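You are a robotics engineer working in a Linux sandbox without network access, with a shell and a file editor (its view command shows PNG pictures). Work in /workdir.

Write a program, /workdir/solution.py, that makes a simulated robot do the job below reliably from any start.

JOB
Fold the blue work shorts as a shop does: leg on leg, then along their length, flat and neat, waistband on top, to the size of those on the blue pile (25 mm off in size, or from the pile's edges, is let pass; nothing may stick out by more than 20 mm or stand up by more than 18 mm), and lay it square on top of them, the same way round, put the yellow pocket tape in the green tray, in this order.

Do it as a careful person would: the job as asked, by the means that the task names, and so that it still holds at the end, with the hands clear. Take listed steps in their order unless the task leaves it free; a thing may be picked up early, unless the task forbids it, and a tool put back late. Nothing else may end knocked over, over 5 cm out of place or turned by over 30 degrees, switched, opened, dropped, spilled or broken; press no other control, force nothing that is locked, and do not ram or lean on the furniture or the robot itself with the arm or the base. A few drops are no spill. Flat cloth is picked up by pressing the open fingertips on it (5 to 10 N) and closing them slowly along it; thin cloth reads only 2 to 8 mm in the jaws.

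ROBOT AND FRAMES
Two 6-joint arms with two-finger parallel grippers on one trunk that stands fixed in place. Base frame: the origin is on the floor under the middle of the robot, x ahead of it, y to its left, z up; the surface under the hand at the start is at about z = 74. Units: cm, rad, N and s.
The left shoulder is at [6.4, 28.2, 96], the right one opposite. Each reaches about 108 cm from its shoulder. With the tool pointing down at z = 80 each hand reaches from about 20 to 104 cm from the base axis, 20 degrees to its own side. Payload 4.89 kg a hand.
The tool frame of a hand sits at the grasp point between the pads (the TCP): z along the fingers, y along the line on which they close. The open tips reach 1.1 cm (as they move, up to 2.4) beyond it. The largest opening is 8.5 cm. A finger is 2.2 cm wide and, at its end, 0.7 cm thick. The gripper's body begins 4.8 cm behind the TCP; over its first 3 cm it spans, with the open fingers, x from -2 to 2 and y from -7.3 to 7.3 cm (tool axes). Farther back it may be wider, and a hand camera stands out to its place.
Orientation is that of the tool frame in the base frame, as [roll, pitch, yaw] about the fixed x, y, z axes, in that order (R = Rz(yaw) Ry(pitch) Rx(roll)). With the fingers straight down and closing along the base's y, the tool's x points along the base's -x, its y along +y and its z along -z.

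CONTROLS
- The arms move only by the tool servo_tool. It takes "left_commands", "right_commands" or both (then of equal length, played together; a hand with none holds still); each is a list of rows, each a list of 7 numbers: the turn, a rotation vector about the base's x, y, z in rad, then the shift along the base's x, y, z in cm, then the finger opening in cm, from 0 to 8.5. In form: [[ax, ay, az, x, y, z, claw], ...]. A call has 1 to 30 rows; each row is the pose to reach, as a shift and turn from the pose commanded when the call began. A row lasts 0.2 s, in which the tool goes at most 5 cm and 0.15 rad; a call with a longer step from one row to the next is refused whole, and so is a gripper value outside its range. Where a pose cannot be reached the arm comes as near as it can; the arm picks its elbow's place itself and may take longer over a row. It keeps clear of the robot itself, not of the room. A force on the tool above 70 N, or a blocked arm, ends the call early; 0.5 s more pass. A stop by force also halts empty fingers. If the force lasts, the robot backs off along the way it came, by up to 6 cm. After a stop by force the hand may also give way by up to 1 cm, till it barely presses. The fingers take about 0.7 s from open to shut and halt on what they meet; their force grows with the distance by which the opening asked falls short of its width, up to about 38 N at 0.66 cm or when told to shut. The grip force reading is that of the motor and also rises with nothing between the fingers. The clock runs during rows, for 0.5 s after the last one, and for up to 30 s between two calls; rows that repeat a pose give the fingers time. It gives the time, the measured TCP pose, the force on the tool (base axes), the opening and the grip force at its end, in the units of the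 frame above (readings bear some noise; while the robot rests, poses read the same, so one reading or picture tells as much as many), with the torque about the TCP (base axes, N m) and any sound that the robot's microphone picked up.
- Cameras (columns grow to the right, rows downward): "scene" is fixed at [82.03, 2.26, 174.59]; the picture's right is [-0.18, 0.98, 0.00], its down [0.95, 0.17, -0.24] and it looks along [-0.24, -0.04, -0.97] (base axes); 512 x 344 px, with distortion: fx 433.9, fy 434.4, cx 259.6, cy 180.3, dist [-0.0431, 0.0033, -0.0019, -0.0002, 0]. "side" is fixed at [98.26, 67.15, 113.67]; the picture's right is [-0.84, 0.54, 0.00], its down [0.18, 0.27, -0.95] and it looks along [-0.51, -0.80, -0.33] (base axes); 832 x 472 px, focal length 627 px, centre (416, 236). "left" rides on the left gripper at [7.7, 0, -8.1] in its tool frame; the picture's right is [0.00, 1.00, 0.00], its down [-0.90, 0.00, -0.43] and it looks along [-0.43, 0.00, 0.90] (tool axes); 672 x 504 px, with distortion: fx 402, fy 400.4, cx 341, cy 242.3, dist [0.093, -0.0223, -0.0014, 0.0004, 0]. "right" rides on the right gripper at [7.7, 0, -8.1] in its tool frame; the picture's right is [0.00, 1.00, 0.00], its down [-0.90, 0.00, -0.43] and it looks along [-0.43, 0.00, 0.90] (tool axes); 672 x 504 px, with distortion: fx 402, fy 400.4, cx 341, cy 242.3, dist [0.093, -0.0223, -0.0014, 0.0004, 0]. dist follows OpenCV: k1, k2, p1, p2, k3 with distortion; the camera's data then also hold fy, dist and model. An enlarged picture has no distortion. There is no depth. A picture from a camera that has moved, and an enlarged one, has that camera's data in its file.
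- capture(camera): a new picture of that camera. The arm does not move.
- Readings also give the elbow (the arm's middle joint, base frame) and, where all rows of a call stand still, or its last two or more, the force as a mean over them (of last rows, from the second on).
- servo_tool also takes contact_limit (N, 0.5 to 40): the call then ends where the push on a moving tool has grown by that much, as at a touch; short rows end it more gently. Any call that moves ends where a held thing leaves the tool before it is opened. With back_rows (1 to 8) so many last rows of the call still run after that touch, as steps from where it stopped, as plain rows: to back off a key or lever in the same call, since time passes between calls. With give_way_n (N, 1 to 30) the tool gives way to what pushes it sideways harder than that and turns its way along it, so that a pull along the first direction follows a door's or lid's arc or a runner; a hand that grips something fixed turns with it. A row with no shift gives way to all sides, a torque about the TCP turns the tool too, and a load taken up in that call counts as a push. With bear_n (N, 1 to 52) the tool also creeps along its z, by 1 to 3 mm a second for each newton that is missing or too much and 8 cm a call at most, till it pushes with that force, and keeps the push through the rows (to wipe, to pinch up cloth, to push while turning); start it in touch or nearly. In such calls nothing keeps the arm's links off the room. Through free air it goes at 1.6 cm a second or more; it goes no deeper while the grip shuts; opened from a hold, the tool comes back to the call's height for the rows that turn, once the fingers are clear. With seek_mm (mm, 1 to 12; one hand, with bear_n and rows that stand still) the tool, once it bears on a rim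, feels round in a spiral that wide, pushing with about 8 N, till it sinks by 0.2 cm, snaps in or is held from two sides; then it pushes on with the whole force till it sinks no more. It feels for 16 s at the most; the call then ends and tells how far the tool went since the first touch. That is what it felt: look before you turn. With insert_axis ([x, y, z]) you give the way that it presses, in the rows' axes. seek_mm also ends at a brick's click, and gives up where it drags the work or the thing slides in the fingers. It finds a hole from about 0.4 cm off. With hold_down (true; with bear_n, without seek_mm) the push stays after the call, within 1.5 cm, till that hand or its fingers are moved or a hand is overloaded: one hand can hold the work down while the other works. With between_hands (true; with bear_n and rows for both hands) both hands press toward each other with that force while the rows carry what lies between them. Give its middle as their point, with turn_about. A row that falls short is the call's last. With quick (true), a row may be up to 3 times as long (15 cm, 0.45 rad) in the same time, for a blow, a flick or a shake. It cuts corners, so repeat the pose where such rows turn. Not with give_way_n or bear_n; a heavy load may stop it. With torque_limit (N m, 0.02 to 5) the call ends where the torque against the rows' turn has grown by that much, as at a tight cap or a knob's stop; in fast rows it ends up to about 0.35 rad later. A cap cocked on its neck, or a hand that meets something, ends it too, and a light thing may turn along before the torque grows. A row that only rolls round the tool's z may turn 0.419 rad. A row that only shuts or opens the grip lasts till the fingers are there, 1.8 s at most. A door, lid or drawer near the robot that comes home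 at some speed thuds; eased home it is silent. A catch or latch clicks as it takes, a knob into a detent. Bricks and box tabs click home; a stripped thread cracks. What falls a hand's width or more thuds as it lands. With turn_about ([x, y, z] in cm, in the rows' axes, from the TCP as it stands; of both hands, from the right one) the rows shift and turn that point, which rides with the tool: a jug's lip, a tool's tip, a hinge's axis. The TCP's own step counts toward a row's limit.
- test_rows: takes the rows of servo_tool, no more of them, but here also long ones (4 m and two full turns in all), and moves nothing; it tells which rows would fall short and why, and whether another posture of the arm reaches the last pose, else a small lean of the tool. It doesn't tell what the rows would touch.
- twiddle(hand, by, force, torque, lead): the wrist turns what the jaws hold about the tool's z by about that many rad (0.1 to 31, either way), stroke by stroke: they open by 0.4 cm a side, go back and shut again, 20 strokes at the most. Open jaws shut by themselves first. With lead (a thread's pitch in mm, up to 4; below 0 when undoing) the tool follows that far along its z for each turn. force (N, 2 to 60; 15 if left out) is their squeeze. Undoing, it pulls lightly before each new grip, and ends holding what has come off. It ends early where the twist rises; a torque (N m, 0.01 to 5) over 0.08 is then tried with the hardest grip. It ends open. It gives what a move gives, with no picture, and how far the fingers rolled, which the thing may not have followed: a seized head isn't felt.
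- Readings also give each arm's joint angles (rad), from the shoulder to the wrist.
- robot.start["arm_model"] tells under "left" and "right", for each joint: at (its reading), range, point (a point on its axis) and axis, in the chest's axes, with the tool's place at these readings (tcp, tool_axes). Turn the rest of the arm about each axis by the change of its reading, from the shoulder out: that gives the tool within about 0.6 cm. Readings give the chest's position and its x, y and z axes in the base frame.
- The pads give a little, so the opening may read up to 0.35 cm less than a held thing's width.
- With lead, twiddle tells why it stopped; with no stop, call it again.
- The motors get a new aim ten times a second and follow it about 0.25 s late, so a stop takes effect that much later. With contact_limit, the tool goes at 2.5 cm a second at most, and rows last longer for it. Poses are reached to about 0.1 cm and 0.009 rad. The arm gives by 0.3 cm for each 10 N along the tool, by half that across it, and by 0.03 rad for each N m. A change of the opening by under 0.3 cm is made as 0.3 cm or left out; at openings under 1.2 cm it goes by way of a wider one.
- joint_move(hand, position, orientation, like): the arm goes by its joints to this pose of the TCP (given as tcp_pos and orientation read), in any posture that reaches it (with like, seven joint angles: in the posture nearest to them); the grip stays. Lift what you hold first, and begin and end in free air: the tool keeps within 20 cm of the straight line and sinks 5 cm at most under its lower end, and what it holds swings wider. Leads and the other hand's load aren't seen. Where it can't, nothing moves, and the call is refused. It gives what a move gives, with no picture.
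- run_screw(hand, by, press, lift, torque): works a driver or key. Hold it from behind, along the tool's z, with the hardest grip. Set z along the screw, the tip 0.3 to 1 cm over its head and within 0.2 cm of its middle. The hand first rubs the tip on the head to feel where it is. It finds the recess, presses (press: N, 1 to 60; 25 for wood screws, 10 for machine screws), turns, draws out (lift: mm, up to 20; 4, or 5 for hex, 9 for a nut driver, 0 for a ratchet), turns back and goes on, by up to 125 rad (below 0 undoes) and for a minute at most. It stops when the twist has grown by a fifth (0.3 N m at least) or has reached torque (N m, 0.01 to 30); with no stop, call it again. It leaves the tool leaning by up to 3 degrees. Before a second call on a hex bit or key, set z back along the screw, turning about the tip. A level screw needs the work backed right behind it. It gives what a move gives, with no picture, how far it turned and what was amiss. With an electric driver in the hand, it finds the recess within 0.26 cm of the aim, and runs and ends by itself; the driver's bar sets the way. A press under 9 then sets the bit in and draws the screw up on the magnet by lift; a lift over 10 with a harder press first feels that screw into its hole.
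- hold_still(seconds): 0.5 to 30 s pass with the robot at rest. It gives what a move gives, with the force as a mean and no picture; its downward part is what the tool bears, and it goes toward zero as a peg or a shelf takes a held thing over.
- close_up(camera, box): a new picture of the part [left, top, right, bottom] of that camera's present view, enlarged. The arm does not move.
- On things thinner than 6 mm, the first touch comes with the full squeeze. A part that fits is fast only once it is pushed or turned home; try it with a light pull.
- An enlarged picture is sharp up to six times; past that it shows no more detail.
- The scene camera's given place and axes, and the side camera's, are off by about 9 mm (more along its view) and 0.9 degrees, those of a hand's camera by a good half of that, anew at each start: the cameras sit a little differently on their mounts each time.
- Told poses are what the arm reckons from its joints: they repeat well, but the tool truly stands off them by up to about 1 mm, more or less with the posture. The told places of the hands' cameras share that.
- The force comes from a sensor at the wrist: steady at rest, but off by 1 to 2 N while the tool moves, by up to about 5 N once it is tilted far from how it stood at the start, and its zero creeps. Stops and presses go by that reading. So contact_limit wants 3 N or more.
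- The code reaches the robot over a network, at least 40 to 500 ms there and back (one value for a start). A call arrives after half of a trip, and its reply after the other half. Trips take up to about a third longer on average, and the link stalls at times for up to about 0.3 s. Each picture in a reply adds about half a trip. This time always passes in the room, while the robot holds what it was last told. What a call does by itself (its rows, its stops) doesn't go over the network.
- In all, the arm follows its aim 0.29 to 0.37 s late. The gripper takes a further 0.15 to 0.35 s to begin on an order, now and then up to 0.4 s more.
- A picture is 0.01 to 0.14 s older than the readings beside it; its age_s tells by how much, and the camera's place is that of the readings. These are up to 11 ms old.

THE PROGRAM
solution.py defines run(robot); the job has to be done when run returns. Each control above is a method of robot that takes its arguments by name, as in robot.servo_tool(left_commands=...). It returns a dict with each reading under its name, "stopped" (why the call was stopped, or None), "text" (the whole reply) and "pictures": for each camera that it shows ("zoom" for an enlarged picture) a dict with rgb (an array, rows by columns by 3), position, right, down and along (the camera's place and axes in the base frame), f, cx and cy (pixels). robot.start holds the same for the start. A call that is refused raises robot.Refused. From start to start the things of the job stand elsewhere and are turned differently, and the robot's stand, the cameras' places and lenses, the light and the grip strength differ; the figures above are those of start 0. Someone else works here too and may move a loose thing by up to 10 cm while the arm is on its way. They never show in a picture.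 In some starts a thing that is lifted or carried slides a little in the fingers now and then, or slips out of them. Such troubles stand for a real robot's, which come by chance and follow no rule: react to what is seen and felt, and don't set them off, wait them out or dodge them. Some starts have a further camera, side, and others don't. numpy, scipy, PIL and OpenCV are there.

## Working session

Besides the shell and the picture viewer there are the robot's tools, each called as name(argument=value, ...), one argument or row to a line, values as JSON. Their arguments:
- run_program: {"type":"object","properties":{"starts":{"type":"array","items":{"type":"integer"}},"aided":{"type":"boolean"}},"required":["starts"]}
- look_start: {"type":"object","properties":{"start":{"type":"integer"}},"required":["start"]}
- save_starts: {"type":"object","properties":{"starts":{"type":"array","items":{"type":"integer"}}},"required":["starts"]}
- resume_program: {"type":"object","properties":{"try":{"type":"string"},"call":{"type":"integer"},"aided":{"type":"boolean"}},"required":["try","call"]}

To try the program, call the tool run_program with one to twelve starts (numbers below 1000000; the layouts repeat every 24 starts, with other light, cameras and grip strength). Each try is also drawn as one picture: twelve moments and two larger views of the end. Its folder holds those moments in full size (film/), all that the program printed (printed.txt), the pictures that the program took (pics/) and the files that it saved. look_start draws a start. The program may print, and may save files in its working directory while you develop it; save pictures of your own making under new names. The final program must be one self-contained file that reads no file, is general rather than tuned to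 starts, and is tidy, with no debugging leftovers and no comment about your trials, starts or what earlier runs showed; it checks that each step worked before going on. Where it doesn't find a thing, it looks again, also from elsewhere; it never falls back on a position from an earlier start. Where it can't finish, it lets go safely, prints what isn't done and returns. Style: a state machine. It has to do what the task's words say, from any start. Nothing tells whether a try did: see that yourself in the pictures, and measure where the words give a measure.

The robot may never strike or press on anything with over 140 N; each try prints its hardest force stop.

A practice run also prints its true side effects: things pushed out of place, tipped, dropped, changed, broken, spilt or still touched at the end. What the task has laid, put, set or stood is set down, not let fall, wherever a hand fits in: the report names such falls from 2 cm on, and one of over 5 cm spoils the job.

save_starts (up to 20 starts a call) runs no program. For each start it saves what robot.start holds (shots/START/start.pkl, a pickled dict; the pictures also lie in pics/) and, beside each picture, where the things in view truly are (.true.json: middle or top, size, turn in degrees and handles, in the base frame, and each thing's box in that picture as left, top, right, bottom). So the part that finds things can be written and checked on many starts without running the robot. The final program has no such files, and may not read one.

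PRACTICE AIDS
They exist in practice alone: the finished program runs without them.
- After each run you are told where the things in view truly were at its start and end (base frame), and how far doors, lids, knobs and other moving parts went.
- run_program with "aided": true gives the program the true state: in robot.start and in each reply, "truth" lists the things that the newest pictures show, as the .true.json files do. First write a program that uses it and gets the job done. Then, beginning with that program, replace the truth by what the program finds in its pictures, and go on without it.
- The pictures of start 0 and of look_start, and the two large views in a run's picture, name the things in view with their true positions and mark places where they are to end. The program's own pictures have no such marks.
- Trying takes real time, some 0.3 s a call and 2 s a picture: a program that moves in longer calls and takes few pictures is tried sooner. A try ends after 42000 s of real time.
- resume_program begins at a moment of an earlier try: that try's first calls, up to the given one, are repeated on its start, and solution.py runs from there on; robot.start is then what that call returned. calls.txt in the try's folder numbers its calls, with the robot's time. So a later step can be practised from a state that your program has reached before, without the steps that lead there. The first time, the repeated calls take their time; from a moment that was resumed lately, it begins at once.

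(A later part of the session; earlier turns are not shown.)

```bash
cd /workdir/dev; sed -n 272,480p job.py
```

```text
            raise Trouble("the cloth slipped out")

    def let_go(self, move, hands, opening=3.0):
        """Opens, and draws the fingers back along themselves."""
        move.wait(hands, 2, grip=opening).wait(hands, 3)
        move.to({h: Pose(move.end(h).pos - 2.5 * move.end(h).rot[:, 2]) for h in hands}, step=2.5)
        drawn = {h: Pose(move.end(h).pos + 2.0 * (UP - move.end(h).rot[:, 2]), move.end(h).rot) for h in hands}
        both = len(drawn) == 2 and self.as_turned({h: pose.tip for h, pose in drawn.items()}, {h: pose.rot for h, pose in drawn.items()})
        move.to(both or {h: self.arm[h].leaning(pose.tip, pose.rot) or pose for h, pose in drawn.items()}).play()

    # -- carrying cloth

    def tips(self):
        return {h: Pose(self.body.pos(h), self.body.rot(h)).tip for h in HANDS}

    def span(self):
        return dist(*self.tips().values())

    def held_at(self, hand, tip, yaw, lean=np.eye(3)):
        """The pose of a hand that holds cloth, turned with it as far as the wrist allows."""
        azimuth = self.arm[hand].azimuth(tip)
        return self.arm[hand].leaning(tip, lean @ tool(azimuth + np.clip(wrap(yaw - azimuth), -145.0, 145.0)))

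    def held_near(self, hand, xy, height, yaw):
        """The goal of one hand that holds cloth at that height over xy, or as near to it as the arm reaches."""
        nearer = (mix(xy, self.arm[hand].base[:2], share) for share in np.arange(0.0, 0.5, 0.03))
        pose = first(self.held_at(hand, at(place, TABLE_Z + height), yaw) for place in nearer)
        if not pose:
            raise Trouble("the arm cannot hold the cloth there")
        return {hand: pose}

    def parted(self, poses_for):
        """The poses for the least angle by which the hands lean apart to leave room between the arms, or None if out of reach."""
        options = []
        for poses in map(poses_for, range(0, 31, 6)):
            if not all(poses.values()):
                break
            options.append((self.body.gap(poses), poses))
            if options[-1][0] > -1.5:
                break
        return max(options, key=lambda option: option[0], default=(0.0, None))[1]

    def pair(self, tips, roll=0.0):
        """Both hands with their fingertips there and rolled ahead round the line between them."""
        line = unit(tips["left"] - tips["right"])
        slope = np.degrees(np.arcsin(line[2]))
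        return self.parted(lambda apart: {h: self.held_at(h, tips[h], heading(line) + self.twist[h],
                                                          turn(-line, roll) @ turn(np.cross(line, UP), slope - SIDE[h] * apart)) for h in HANDS})

    def as_turned(self, tips, rots):
        """Both hands with their fingertips there and turned so, as nearly as reach and room allow."""
        axis = np.cross(tips["left"] - tips["right"], UP)
        return self.parted(lambda apart: {h: self.arm[h].leaning(tips[h], turn(axis, -SIDE[h] * apart) @ rots[h]) for h in HANDS})

    def abreast(self, frame, ahead, span, height, roll=0.0):
        return self.pair({h: at(frame.place((ahead, -SIDE[h] * span / 2)), TABLE_Z + height) for h in HANDS}, roll)

    def carry(self, goals, lift, step):
        """Lifts both hands and takes them to the goals with an easy start and stop, keeping the cloth between them taut."""
        if not goals:
            raise Trouble("the arms cannot hold the cloth there")
        move, starts = self.body.move(), dict(self.body.aim)
        spins = {h: Rotation.from_matrix(goals[h].rot @ starts[h].rot.T).as_rotvec() for h in HANDS}
        middles = [(p["left"].tip + p["right"].tip) / 2 for p in (starts, goals)]
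        lines = [p["left"].tip - p["right"].tip for p in (starts, goals)]
        rows = max(max((dist(starts[h].tip, goals[h].tip) + lift) / step, np.linalg.norm(spins[h]) / (0.035 * step)) for h in HANDS)
        for s in np.linspace(0.0, 1.0, int(1.5 * rows) + 3)[1:-1]:
            s = s * s * (3 - 2 * s)
            middle = (1 - s) ** 2 * middles[0] + 2 * s * (1 - s) * (middles[0] + lift * UP) + s ** 2 * middles[1]
            half = unit(mix(*lines, s ** 2)) * mix(*np.linalg.norm(lines, axis=1), s) / 2
            poses = self.as_turned({h: middle + SIDE[h] * half for h in HANDS},
                                   {h: Rotation.from_rotvec(s ** 2 * spins[h]).as_matrix() @ starts[h].rot for h in HANDS})
            if poses:
                move.to(poses, step=12.0)
        return move.to(goals, step=12.0)

    def upend(self, upper, slope):
        """Raises one hand over the other, till the line between them has that slope and points away from the robot, and then both."""
        tips, lower, span = self.tips(), OTHER[upper], self.span()
        start = heading(tips[upper] - tips[lower])

        def poses(height, advance, end):
            share = min((height - 4.0) / 16.0, 1.0)
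            angle, way = np.radians(slope * share), at(direction(mix(start, end, share)), 0.0)
            low = at(tips[lower], TABLE_Z + height) + advance * span * (1.0 - np.cos(angle)) * way
            return self.pair({lower: low, upper: low + span * (np.cos(angle) * way + np.sin(angle) * UP)})

        paths = ([poses(height, advance, end) for height in (*np.linspace(6.0, 20.0, 9), 24.5, 29.0, 33.0)]
                 for end, advance in product(SIDE[upper] * np.array([5.0, 25.0, 45.0]), (0.6, 0.3, 0.0, -0.3)))
        return self.follow(self.body.move(), first(path for path in paths if all(path) and min(map(self.body.gap, path)) > self.LEAST_GAP))

    def tighten(self, most):
        """Draws the hands apart till the cloth is taut; returns the span."""
        self.check_holds()
        tips = self.tips()
        half = unit(tips["left"] - tips["right"]) * max(most - self.span(), 1.0) / 2
        self.body.move().to({h: Pose(self.body.pos(h) + SIDE[h] * half) for h in HANDS}, step=1.0).play(contact_limit=4.0)
        self.check_holds()
        return self.span()

    def drape(self, ends, drag, depth, run, roll=0.0):
        """Poses that lay hanging cloth down by drawing it along the heading drag till the fingertips are at ends.

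        The hands go well ahead just as the hem touches down, so that it trails and does not tuck under.
        """
        way = at(direction(drag), 0.0)
        drop = {h: depth + ends[h] @ way - min(end @ way for end in ends.values()) for h in HANDS}
        sunk = np.array([-4.0, 0.0, 8.0, max(drop.values())])
        behind = np.array([run - depth - 4.0, run - depth, min(run - depth, 4.0), 0.0])
        gone = np.r_[0.0, np.cumsum(np.hypot(np.diff(sunk), np.diff(sunk - behind)))]
        stages = np.r_[0.0, np.linspace(gone[1], gone[-1], int(gone[-1] / 4.6) + 1)]
        path = []
        for down, lag in zip(np.interp(stages, gone, sunk), np.interp(stages, gone, behind)):
            rise = {h: max(drop[h] - down, 0.0) for h in HANDS}
            path.append(self.pair({h: ends[h] + (rise[h] + 1.5) * UP - (rise[h] + lag) * way for h in HANDS},
                                  roll * max(3.0 * down / sunk[-1] - 2.0, 0.0)))
        return path + [self.pair(ends, roll)]

    def longest_drape(self, ends, drag, depth, longest, roll=0.0):
        """The drape with the longest run that the arms can make."""
        for run, share in product(np.arange(longest, depth / 2, -3.0), (1.0, 0.5)):
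            path = self.drape(ends, drag, depth, run, share * roll)
            if all(path) and all(p.tip[0] > self.NEAREST for p in path[0].values()) and min(map(self.body.gap, path[::-2])) > self.LEAST_GAP:
                return path
        return None

    def follow(self, move, path, step=7.0):
        if not (path and all(path)):
            raise Trouble("the arms cannot lay the cloth there")
        for poses in path:
            move.to(poses, step=step)
        return move


# ---------------------------------------------------------------- the job

class State(Enum):
    SURVEY = auto()
    CALIBRATE = auto()
    PARK_TAPE = auto()
    INSPECT = auto()
    LIFT_HEAP = auto()
    TAKE_TAIL = auto()
    FREE_A_HAND = auto()
    REGRIP = auto()
    SPREAD = auto()
    LEG_ON_LEG = auto()
    LAY_DOUBLED = auto()
    CHECK_LEGS = auto()
    FOLD = auto()
    FLING = auto()
    STACK = auto()
    CHECK_STACK = auto()
    UNSTACK = auto()
    STOW_TAPE = auto()
    CHECK_TAPE = auto()
    DONE = auto()
    GIVE_UP = auto()


Lay = namedtuple("Lay", "frame ends")
Lay.__doc__ = "How the hands last laid the shorts down: the frame points from the two ends they held to the free end."


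class Job:
    """The state machine: each state is the method of its name and returns the next state."""

    MOST_VISITS = 20
    MOST_TROUBLES = 6
    MOST_STACKINGS = 2
    LOOKOUTS = ((46.0, 27.0, 128.0, 0.0, -12.0), (58.0, 27.0, 134.0, 0.0, 18.0), (50.0, 48.0, 130.0, 25.0, 10.0), (72.0, 20.0, 130.0, 0.0, 25.0))
    SHORT_TAIL, LONG_TAIL = 51.0, 66.0
    HEM_SPAN = 58.0
    SHAKE_OUT = ((-28.5, 50.5), (-19.0, 50.5), (-9.5, 50.5), (0.0, 50.5), (-5.0, 43.5), (-10.0, 32.5), (-15.0, 21.5))
    UPENDED = 58.0
    LEANS = (-20, -10, 0, 10, 20, 30, 40)
    DROOP = 36.0
    SEAM_SHIFT = 0.3
    FOLD_AT = 26.8
    INSET = 2.5
    SWINGS = (((-1.0, 30.0), (-6.0, 30.0), (-13.0, 30.0), (-6.0, 31.0), (0.0, 29.0), (0.0, 19.0), (0.0, 9.0)),
              ((-1.5, 31.0), (-8.0, 31.0), (-17.0, 31.5), (-7.5, 33.0), (0.0, 31.0), (0.0, 20.0), (0.0, 8.0)),
              ((-1.5, 32.0), (-8.0, 32.0), (-17.0, 33.0), (-7.5, 34.0), (0.0, 27.0), (0.0, 15.0), (0.0, 8.0)))

    def __init__(self, robot):
        self.body = Body(robot)
        self.hands = Hands(self.body)
        self.scene = Scene(self.body.arm)
        self.visits = Counter()
        self.undone = ["fold the shorts and lay them on the pile", "put the tape in the tray"]
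        self.overview = []
        self.troubles = self.regrips = self.swings = 0
        self.by_hems, self.tail = False, self.SHORT_TAIL
        self.where = self.shorts = self.lay = self.seam = self.waist_hand = self.drape = self.doubled = self.handle = self.pile_edge = None

    def run(self):
        state = State.SURVEY
        while state not in (State.DONE, State.GIVE_UP):
            self.visits[state] += 1
            try:
                state = self.step(state) if self.visits[state] <= self.MOST_VISITS else State.GIVE_UP
                self.troubles = 0
            except (Trouble, self.body.robot.Refused) as trouble:
                print(f"{state.name}: {trouble}")
                self.troubles += 1
                state = self.after_trouble(state)
        if state is State.GIVE_UP:
            self.put_down()
        for task in self.undone:
```

```bash
cd /workdir/dev; sed -n 480,665p job.py
```

```text
        for task in self.undone:
            print("Not done:", task)

    def step(self, state):
        return getattr(self, state.name.lower())()

    def after_trouble(self, state):
        held = self.hands.holding()
        if self.troubles > self.MOST_TROUBLES:
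            return State.GIVE_UP
        if len(held) == 2:
            if self.troubles > 2:
                return State.FREE_A_HAND
            return state if state in (State.LAY_DOUBLED, State.FLING, State.STACK) else State.SPREAD
        if held:
            return State.TAKE_TAIL
        if state in (State.SURVEY, State.CALIBRATE, State.PARK_TAPE, State.CHECK_STACK, State.UNSTACK, State.STOW_TAPE, State.CHECK_TAPE):
            return state
        return State.CHECK_LEGS if state in (State.CHECK_LEGS, State.FOLD) else State.INSPECT

    def free_a_hand(self):
        """Where the two hands cannot go on together, the one nearer to the robot lets go."""
        tips = self.hands.tips()
        hand = min(HANDS, key=lambda h: tips[h][0])
        self.body.move().wait([hand], 5, grip=4.0).run()
        self.body.move().shift([hand], np.array([-8.0, 8.0 * SIDE[hand], 4.0]), step=2.0).play()
        return State.TAKE_TAIL

    def put_down(self):
        """Sets down whatever the hands hold and raises them."""
        try:
            self.drop_tape()
            held = self.hands.holding()
            if held:
                self.body.move().to({h: Pose(at(self.body.pos(h), TABLE_Z + 8.0)) for h in held}, step=2.0).play(contact_limit=6.0)
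                self.hands.let_go(self.body.move(), held)
            self.hands.travel({h: Pose(np.array([46.0, 30.0 * SIDE[h], 115.0]), DOWN, WIDE) for h in HANDS}).play()
        except (Trouble, self.body.robot.Refused) as trouble:
            print("While letting go:", trouble)

    # -- finding the things

    def survey(self):
        pics, self.body.mounting = [], {}
        for x, y, z, yaw, tilt in self.LOOKOUTS:
            pics += self.hands.look({h: Pose(np.array([x, SIDE[h] * y, z]), tool(SIDE[h] * yaw, tilt), WIDE) for h in HANDS})
            if len(pics) > 2:
                self.scene.table = Table([TopView(pic) for pic in pics])
                self.shorts = self.scene.take_stock(pics) and self.scene.shorts(pics)
                if self.shorts:
                    self.overview, self.where = pics, self.shorts.middle
                    return State.CALIBRATE
        raise Trouble("not all the things are in view")

    def calibrate(self):
        """Each hand's camera sights one thing from several sides, which tells how it sits on its mount."""
        scene = self.scene
        things = sorted([(scene.tape, find_tape, TAPE_LABEL_Z), (scene.tray, find_tray, TRAY_MIDDLE_Z)], key=lambda t: -t[0].origin[1])
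        marks, pics = dict(zip(HANDS, things)), []
        for distance, swing in ((50.0, -55.0), (32.0, 55.0)):
            goals = {h: self.body.viewpoint(h, mark.origin, distance, self.body.arm[h].azimuth(mark.origin) + SIDE[h] * swing)
                     for h, (mark, _, _) in marks.items()}
            pics += self.hands.look(goals) if self.body.gap(goals) > 0.0 else [self.hands.look({h: goals[h]})[0] for h in HANDS]
        pics, errors = self.overview + pics, {}
        for hand, (_, find, z) in marks.items():
            seen = [(pic, find(pic, scene.table)) for pic in pics if pic["camera"] == hand]
            if seen[-1][1] and seen[-2][1]:
                error, miss = mounting_error([(pic, at(mark.origin, z)) for pic, mark in seen if mark])
                errors.update({hand: error} if miss < 0.5 else {})
        if len(errors) < 2 and self.visits[State.CALIBRATE] < 3:
            return State.SURVEY
        self.body.mounting = errors
        pics = [remounted(pic, errors.get(pic["camera"], np.zeros(6))) for pic in pics]
        scene.table = Table([TopView(pic) for pic in pics[:len(self.overview)]])
        return State.PARK_TAPE if scene.take_stock(pics) else State.SURVEY

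    def see_tape(self, hand):
        """Looks for the tape from close by, then from farther off, then all over the table."""
        table = self.scene.table
        for place, distance in ((self.scene.tape.origin, 34.0), (self.scene.tape.origin, 60.0),
                                (table.middle + 25.0 * table.across, 70.0), (table.middle - 25.0 * table.across, 70.0)):
            pic, = self.hands.look_at({hand: place}, distance)
            tape = find_tape(pic, table)
            if tape:
                self.scene.tape, self.scene.tray = tape, find_tray(pic, table) or self.scene.tray
                return tape.origin
        raise Trouble("the tape is not in view")

    def see_tray(self, hand):
        for distance in (36.0, 62.0):
            tray = find_tray(self.hands.look_at({hand: self.scene.tray.origin}, distance)[0], self.scene.table)
            if tray:
                self.scene.tray = tray
                return tray
        raise Trouble("the tray is not in view")

    # -- the tape

    def hand_for(self, *places):
        """The hand for which none of the places is very near or very far."""
        return min(HANDS, key=lambda h: max(abs(dist(place, self.body.arm[h].base[:2]) - 58.0) for place in places))

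    def drop_tape(self):
        for hand in filter(self.hands.has_tape, HANDS):
            self.hands.set_tape_down(hand)

    def park_tape(self):
        """Moves the tape out of the way of the shorts, to the far side of the tray; the left hand brings it to the right one."""
        scene = self.scene
        self.drop_tape()
        hand = "right" if dist(scene.tape.origin, self.body.arm["right"].base[:2]) < 90.0 else "left"
        place = scene.parking_place(self.shorts, hand)
        if place is None or scene.tape_is_parked() or dist(place, scene.tape.origin) < 4.0 or self.visits[State.PARK_TAPE] > 7:
            return State.INSPECT
        start = self.see_tape(hand)
        bend = mix(start + ((place - start) @ scene.table.inward) * scene.table.inward, place, 0.25)
        yaw = scene.tape_yaw(scene.table.yaw)
        self.hands.take_tape(hand, start, yaw)
        way = [bend, place] if scene.table.clearance(bend) > 4.0 else [place]
        self.hands.carry_tape(hand, way, yaw, [(scene.pile_mask() | scene.tray_mask(), 4.4), (self.shorts.mask, 10.0)]).run()
        self.hands.check_tape(hand)
        self.hands.set_tape_down(hand)
        scene.tape = Frame(place, 0.0)
        return State.PARK_TAPE

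    def stow_tape(self):
        scene = self.scene
        self.drop_tape()
        hand = self.hand_for(scene.tape.origin, scene.tray.origin)
        tray = self.see_tray(hand)
        self.hands.take_tape(hand, self.see_tape(hand), scene.tape_yaw(tray.yaw + 90.0))
        tray = scene.tray
        move = self.body.move().shift([hand], 4.2 * UP, step=2.5)
        goal = self.hands.tape_pose(hand, tray.origin, tray.yaw + 90.0, TAPE_GRIP_Z + 4.2)
        if not goal:
            raise Trouble("the tray is out of reach")
        move.to({hand: goal}, smooth=True).run()
        self.hands.check_tape(hand)
        self.hands.set_tape_down(hand)
        scene.tape = tray
        return State.CHECK_TAPE

    def check_tape(self):
        hand = self.hand_for(self.scene.tray.origin)
        along, across = np.abs(self.scene.tray.local(self.see_tape(hand)))
        if along > 4.5 or across > 1.8:
            return State.STOW_TAPE
        self.undone.remove("put the tape in the tray")
        return State.DONE

    # -- opening the shorts out

    def inspect(self):
        """Looks at how the shorts lie and chooses the next step."""
        scene, table = self.scene, self.scene.table
        for distance in (60.0, 66.0, 72.0):
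            pics = self.hands.look_over(self.where, distance)
            self.shorts = scene.shorts(pics)
            self.where = self.shorts.middle if self.shorts else table.middle + 15.0 * table.across
            if self.shorts and self.shorts.all_in_view(table):
                break
        if not self.shorts:
            return State.UNSTACK if self.visits[State.FLING] else State.SURVEY
        scene.tray = first(find_tray(pic, table) for pic in pics) or scene.tray
        tape = first(find_tape(pic, table) for pic in pics)
        if tape and dist(tape.origin, scene.tape.origin) > 4.0:
            scene.tape = tape
            return State.PARK_TAPE
        if not self.lay or self.shorts.area < 900.0:
            return State.LIFT_HEAP
        self.seam = seam, crotch = self.shorts.centre_seam(self.lay.frame)
        widths, slack = self.shorts.widths(seam), min(0.15 * (self.visits[State.SPREAD] - 2), 0.8)
        if (abs(dist(seam.origin, crotch) - RISE) < 2.3 + slack and self.shorts.band(seam) > BAND - 1.0 - slack
                and -2.0 - 2.0 * slack < widths.min() and widths.max() < 4.5 + 2.0 * slack):
            return State.LEG_ON_LEG
        return State.REGRIP

    def next_try(self, options):
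        """The best option, or after pinches that missed one of the next best."""
        return options[self.hands.misses % len(options)]

    def pinch(self, pinches, **manner):
        self.hands.pinch(pinches, **manner)
        self.lay = self.handle = None

    def lift_heap(self):
```

```bash
cd /workdir/dev; sed -n 1,370p core.py
```

```text
"""Folds the work shorts onto their pile, then puts the pocket tape in the tray.

Lengths are in cm and angles in degrees, in the robot's base frame.
"""
from collections import Counter, namedtuple
from enum import Enum, auto
from itertools import product

import cv2
import numpy as np
from scipy.ndimage import map_coordinates
from scipy.optimize import least_squares
from scipy.spatial.transform import Rotation

HANDS = ("left", "right")
SIDE = {"left": 1.0, "right": -1.0}
OTHER = {"left": "right", "right": "left"}
TABLE_Z = 74.0
UP = np.array([0.0, 0.0, 1.0])
DOWN = np.diag([-1.0, 1.0, -1.0])
WIDE = 8.5
FINGERTIP = 2.4

WAIST, BAND, RISE, HIP, LENGTH = 37.6, 5.3, 28.7, 27.3, 46.5
HALF_SHORTS = np.array([(0.0, 0.0), (0.0, WAIST / 2), (-27.0, HIP), (-LENGTH, 29.7), (-LENGTH, 5.5), (-RISE, 0.0)])
HALF_WIDTHS = ((-2.0, 18.9), (-12.0, 22.8), (-21.0, 25.0))
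TAPE_LABEL_Z = TABLE_Z + 2.6
TAPE_GRIP_Z = TABLE_Z + 2.5
TRAY_MIDDLE_Z = TABLE_Z + 1.2
TRAY_OUTLINE = np.array([(-7.0, -4.3), (7.0, -4.3), (7.0, 4.3), (-7.0, 4.3)])
PILE_SIZE = np.array([26.9, 30.6])
PILE_TOP = TABLE_Z + 3.2
PILE_OUTLINE = np.array([(0.0, -0.2), (26.9, 0.0), (26.9, 19.0), (23.0, 19.0), (19.4, 21.2), (19.4, 28.8),
                         (18.0, 28.9), (17.9, 30.4), (4.0, 29.0), (0.0, 27.3)])


# ---------------------------------------------------------------- geometry

def first(items):
    """The first item that is there, or None."""
    return next((item for item in items if item is not None), None)


def unit(v):
    v = np.asarray(v, float)
    return v / max(np.linalg.norm(v), 1e-9)


def dist(a, b):
    return float(np.linalg.norm(np.asarray(a, float) - b))


def mix(a, b, share):
    return a + share * (b - a)


def heading(v):
    return float(np.degrees(np.arctan2(v[1], v[0])))


def direction(degrees):
    return np.array([np.cos(np.radians(degrees)), np.sin(np.radians(degrees))])


def left_of(v):
    return np.array([-v[1], v[0]])


def wrap(degrees, period=360.0):
    return (degrees + period / 2) % period - period / 2


def at(xy, z):
    return np.array([xy[0], xy[1], z], float)


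def turn(axis, degrees):
    return Rotation.from_rotvec(unit(axis) * np.radians(degrees)).as_matrix()


def tool(yaw, tilt=0.0, towards=None):
    """Fingers down and turned by yaw, then their tips swung by tilt towards a heading."""
    axis = at(-left_of(direction(yaw if towards is None else towards)), 0.0)
    return turn(axis, tilt) @ turn(UP, yaw) @ DOWN


def finger_reach(opening):
    """How far the fingertips stand beyond the TCP."""
    return FINGERTIP - 0.017 * opening ** 2


class Arm:
    """Closed-form reach and link positions of one arm."""

    OFFSET, UPPER, FORE, WRIST, TOOL = 13.3, 42.5, 39.2, 10.0, 24.2

    def __init__(self, start, hand):
        self.side = SIDE[hand]
        self.base = np.add(start["arm_model"][hand]["point"][0], start["chest position"])

    def azimuth(self, pos):
        d = np.asarray(pos[:2], float) - self.base[:2]
        return heading(d) + self.side * np.degrees(np.arcsin(self.OFFSET / max(np.linalg.norm(d), 14.0)))

    def wrist(self, pos, rot):
        centre = pos - self.TOOL * rot[:, 2]
        normal = at(left_of(direction(self.azimuth(centre))), 0.0)
        axis = unit(np.cross(rot[:, 2], normal))
        return centre, normal, axis, centre - self.WRIST * axis + self.side * self.OFFSET * normal

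    def roll(self, pose):
        """How far the last joint is turned from the middle of its range."""
        axis = self.wrist(pose.pos, pose.rot)[2]
        return heading((-axis @ pose.rot[:, 0], axis @ pose.rot[:, 1]))

    def reaches(self, pos, rot, spare=1.5):
        _, normal, axis, wrist = self.wrist(pos, rot)
        return (17.0 < dist(wrist, self.base) < self.UPPER + self.FORE - spare
                and abs(normal @ rot[:, 2]) < 0.9 and axis @ rot[:, 0] < 0.9)

    def leaning_path(self, tips, rot, spare=1.5):
        """Poses with the shut fingertips at the tips, all swung out or in from rot as little as the reach asks."""
        axis = at(-left_of(direction(self.azimuth(tips[-1]))), 0.0)
        for tilt in sorted(np.arange(-50.0, 100.0, 2.5), key=abs):
            leaned = turn(axis, tilt) @ rot
            if leaned[2, 2] < 0.2 and all(self.reaches(tip - FINGERTIP * leaned[:, 2], leaned, spare) for tip in tips[::-1]):
                return [Pose(tip - FINGERTIP * leaned[:, 2], leaned) for tip in tips]
        return None

    def leaning(self, tip, rot):
        return first(self.leaning_path([tip], rot) or [])

    def spheres(self, pos, rot):
        """Centres and radii of balls that cover the arm and its hand."""
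        centre, normal, axis, wrist = self.wrist(pos, rot)
        line, span = unit(wrist - self.base), dist(wrist, self.base)
        along = (self.UPPER ** 2 - self.FORE ** 2 + span ** 2) / (2 * span)
        elbow = self.base + along * line + np.sqrt(max(self.UPPER ** 2 - along ** 2, 0)) * np.cross(line, normal)
        inward = -self.side * self.OFFSET * normal
        links = [(self.base + inward, elbow + inward, 7.5), (elbow + inward, elbow, 7.5), (elbow, wrist, 6.5),
                 (wrist, wrist + inward, 6.5), (wrist + inward - 3 * axis, centre, 6.5),
                 (centre - 3 * rot[:, 2], pos - 12 * rot[:, 2], 6.0),
                 (pos + rot @ [0, -5, -7], pos + rot @ [0, 5, -7], 4.0),
                 (pos + rot @ [0, -4, -1], pos + rot @ [0, 4, -1], 3.0),
                 (pos + rot @ [4, 0, -12], pos + rot @ [8, 0, -9], 4.0)]
        parts = [np.linspace([*a, r], [*b, r], int(dist(a, b) / 3) + 2) for a, b, r in links]
        return np.vstack(parts)


# ---------------------------------------------------------------- motion

class Trouble(Exception):
    """A step did not go as planned; the state machine decides how to go on."""


class Pose(namedtuple("Pose", "pos rot grip", defaults=(None, None, None))):

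    @property
    def tip(self):
        return self.pos + FINGERTIP * self.rot[:, 2]


class Move:
    """Rows of 0.2 s for one or both hands, put together leg by leg and then played."""

    def __init__(self, body):
        self.body = body
        self.rows = [dict(body.aim)]
        self.hands = set()

    def end(self, hand):
        return self.rows[-1][hand]

    def to(self, goals, step=4.5, rows=1, smooth=False):
        """A straight leg to the goals; what a goal leaves out stays as it is."""
        legs = {}
        for hand, goal in goals.items():
            start = self.end(hand)
            shift = np.zeros(3) if goal.pos is None else goal.pos - start.pos
            spin = np.zeros(3) if goal.rot is None else Rotation.from_matrix(goal.rot @ start.rot.T).as_rotvec()
            legs[hand] = start, shift, spin, 0.0 if goal.grip is None else goal.grip - start.grip
            rows = max(rows, np.linalg.norm(shift) / step, np.linalg.norm(spin) / (0.03 * max(step, 4.5)))
        count = int(np.ceil(rows * (1.5 if smooth else 1.0) - 1e-6))
        for s in np.arange(1, count + 1) / count:
            s = s * s * (3 - 2 * s) if smooth else s
            self.rows.append({**self.rows[-1], **{
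                hand: Pose(start.pos + s * shift, Rotation.from_rotvec(s * spin).as_matrix() @ start.rot, start.grip + s * widen)
                for hand, (start, shift, spin, widen) in legs.items()}})
        self.hands.update(goals)
        return self

    def shift(self, hands, by, grip=None, **pace):
        return self.to({h: Pose(self.end(h).pos + by, None, grip) for h in hands}, **pace)

    def wait(self, hands, rows, grip=None):
        """Stays in place but for a hair's breadth, as rows that stand still would each wait for the fingers."""
        for row in range(rows):
            self.to({h: Pose(self.end(h).pos + (0.12 * (-1) ** row, 0.0, 0.0), None,
                             None if grip is None else mix(self.end(h).grip, grip, 1 / (rows - row))) for h in hands})
        return self

    def run(self, **options):
        stopped = self.play(**options)
        if stopped:
            raise Trouble(stopped)

    def play(self, **options):
        """Returns why the robot stopped early, or None."""
        body, todo = self.body, self.rows[1:]
        while todo:
            rows = {h: np.array([self.command(body.aim[h], row[h]) for row in todo[:30]]) for h in self.hands}
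            turned = np.max([np.linalg.norm(r[:, :3], axis=1) for r in rows.values()], axis=0)
            count = max(int(np.cumprod(turned < 2.0).sum()), 1)
            steps = np.vstack([np.diff(r[:count], axis=0, prepend=0.0) for r in rows.values()])
            quick = np.linalg.norm(steps[:, 3:6], axis=1).max() > 4.98 or np.linalg.norm(steps[:, :3], axis=1).max() > 0.149
            commands = {h + "_commands": np.round(r[:count], 4).tolist() for h, r in rows.items()}
            body.state = body.robot.servo_tool(**commands, **options, **({"quick": True} if quick else {}))
            last, todo = todo[count - 1], todo[count:]
            for hand in self.hands:
                body.aim[hand] = Pose(body.pos(hand), body.rot(hand), last[hand].grip)
            if body.state["stopped"]:
                return body.state["stopped"]
            if any(dist(body.pos(h), last[h].pos) > 2.5 or dist(body.rot(h), last[h].rot) > 0.12 for h in self.hands):
                return "an arm fell short"
        return None

    @staticmethod
    def command(base, pose):
        return [*Rotation.from_matrix(pose.rot @ base.rot.T).as_rotvec(), *(pose.pos - base.pos), np.clip(pose.grip, 0.0, WIDE)]


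class Body:
    """The robot's two hands: where they are, and what they see."""

    CAMERA = np.array([7.7, 0.0, -8.1])
    SIGHT = 21.0

    def __init__(self, robot):
        self.robot = robot
        self.state = robot.start
        self.arm = {h: Arm(robot.start, h) for h in HANDS}
        self.mounting = {}
        self.aim = {h: Pose(self.pos(h), self.rot(h), WIDE if self.opening(h) > 1.6 else 0.0) for h in HANDS}

    def pos(self, hand):
        return np.array(self.state[hand + "_tcp_pos"], float)

    def rot(self, hand):
        return Rotation.from_euler("xyz", self.state[hand + "_orientation"]).as_matrix()

    def opening(self, hand):
        return self.state[hand + "_opening"]

    def move(self):
        return Move(self)

    def gap(self, poses):
        """The least distance between the two arms."""
        a, b = (self.arm[h].spheres(poses[h].pos, poses[h].rot) for h in HANDS)
        return float((np.linalg.norm(a[:, None, :3] - b[:, :3], axis=2) - a[:, None, 3] - b[:, 3]).min())

    def viewpoint(self, hand, target, distance, yaw=None):
        """The most upright pose from which the camera sees a place on the table clear of the fingers."""
        arm = self.arm[hand]
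        azimuth = arm.azimuth(target)
        side = at(left_of(direction(azimuth if yaw is None else yaw)), 0.0)
        for slant in np.radians(sorted(np.arange(-40.0, 70.0, 4.0), key=lambda s: abs(s - 1.0))):
            sight = at(np.sin(slant) * direction(azimuth), -np.cos(slant))
            y = unit(side - (side @ sight) * sight)
            z = turn(y, self.SIGHT) @ sight
            rot = np.column_stack([np.cross(y, z), y, z])
            pos = at(target, TABLE_Z) - distance * sight - rot @ self.CAMERA
            if arm.reaches(pos, rot):
                return Pose(pos, rot, WIDE)
        raise Trouble("no view of that place")

    def capture(self, camera):
        """A picture, with the parts that the robot itself hides marked."""
        pic = remounted(self.robot.capture(camera=camera)["pictures"][camera], self.mounting.get(camera, np.zeros(6)))
        hidden = robot_mask(pic, camera, {h: (self.arm[h], self.pos(h), self.rot(h), self.opening(h)) for h in HANDS})
        return {**pic, "camera": camera, "hidden": hidden}


# ---------------------------------------------------------------- pictures

def camera_axes(pic):
    return np.array([pic["right"], pic["down"], pic["along"]], float).T


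def remounted(pic, error):
    """The picture with its camera shifted and turned by the error, in the camera's own axes."""
    axes = camera_axes(pic)
    right, down, along = (axes @ Rotation.from_rotvec(error[3:], degrees=True).as_matrix()).T
    return {**pic, "position": pic["position"] + axes @ error[:3], "right": right, "down": down, "along": along}


def mounting_error(sightings):
    """The camera's error that makes its sightings of one mark agree, and the worst miss that is left."""
    def misses(x):
        found = []
        for pic, point in sightings:
            moved = remounted(pic, x[:6])
            ray = camera_axes(moved) @ camera_axes(pic).T @ (point - pic["position"])
            found.append((moved["position"] + ray * (point[2] - moved["position"][2]) / ray[2])[:2] - x[6:])
        return np.ravel(found)

    fit = least_squares(lambda x: np.r_[misses(x) / 0.15, x[:6] / 0.5], np.r_[np.zeros(6), sightings[-1][1][:2]]).x
    return fit[:6], np.abs(misses(fit)).max()


def project(pic, points):
    d = np.asarray(points, np.float32) - np.float32(pic["position"])
    depth = d @ np.float32(pic["along"])
    safe = np.maximum(depth, 0.5)
    x, y = d @ np.float32(pic["right"]) / safe, d @ np.float32(pic["down"]) / safe
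    k1, k2, p1, p2, _ = pic.get("dist", np.zeros(5))
    r2 = np.minimum(x * x + y * y, 1.5)
    gain = 1 + r2 * (k1 + r2 * k2)
    u = pic["cx"] + pic["f"] * (x * gain + 2 * p1 * x * y + p2 * (r2 + 2 * x * x))
    v = pic["cy"] + pic.get("fy", pic["f"]) * (y * gain + 2 * p2 * x * y + p1 * (r2 + 2 * y * y))
    return np.stack([u, v], -1).astype(np.float32), depth


def robot_mask(pic, camera, hands):
    mask = np.zeros(pic["rgb"].shape[:2], np.uint8)
    for hand, (arm, pos, rot, opening) in hands.items():
        if hand == camera:
            for side in (-1, 1):
                inner, end = opening / 2 - 0.5, finger_reach(opening) + 0.3
                finger = [(x, side * y, z) for x in (-1.65, 1.65) for y, z in
                          ((inner, end), (inner + 2.0, end), (inner + 4.1, -3.5), (inner - 0.6, -5.0), (inner + 4.1, -5.0))]
                pixels, _ = project(pic, pos + np.array(finger) @ rot.T)
                cv2.fillConvexPoly(mask, cv2.convexHull(pixels.astype(np.int32)), 1)
        else:
            balls = arm.spheres(pos, rot)
            for pixel, depth, radius in zip(*project(pic, balls[:, :3]), balls[:, 3]):
                if depth > 8.0:
                    cv2.circle(mask, (int(pixel[0]), int(pixel[1])), int(1.15 * pic["f"] * radius / depth), 1, -1)
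    return mask.astype(bool)


class Grid:
    """Square cells over the table's plane: columns run along x, rows along y."""

    CELL = 0.25
    ORIGIN = np.array([5.0, -80.0])
    SHAPE = (660, 540)
    XY = ORIGIN + CELL * np.dstack(np.meshgrid(np.arange(SHAPE[1]), np.arange(SHAPE[0])))

    @classmethod
    def cells(cls, xy):
        return np.round((np.asarray(xy) - cls.ORIGIN) / cls.CELL).astype(np.int32)

    @classmethod
    def fill(cls, polygon):
        return cv2.fillPoly(np.zeros(cls.SHAPE, np.uint8), [cls.cells(polygon)], 1).astype(bool)

    @classmethod
    def read(cls, image, xy):
        c = cls.cells(xy)
        return image[np.clip(c[..., 1], 0, cls.SHAPE[0] - 1), np.clip(c[..., 0], 0, cls.SHAPE[1] - 1)]

    @classmethod
    def sample(cls, image, xy):
        cells = (np.reshape(xy, (-1, 2)) - cls.ORIGIN) / cls.CELL
        return map_coordinates(image, cells.T[::-1], order=1, mode="nearest").reshape(np.shape(xy)[:-1])

    @classmethod
    def morph(cls, mask, operation, radius):
        size = 2 * int(round(radius / cls.CELL)) + 1
```

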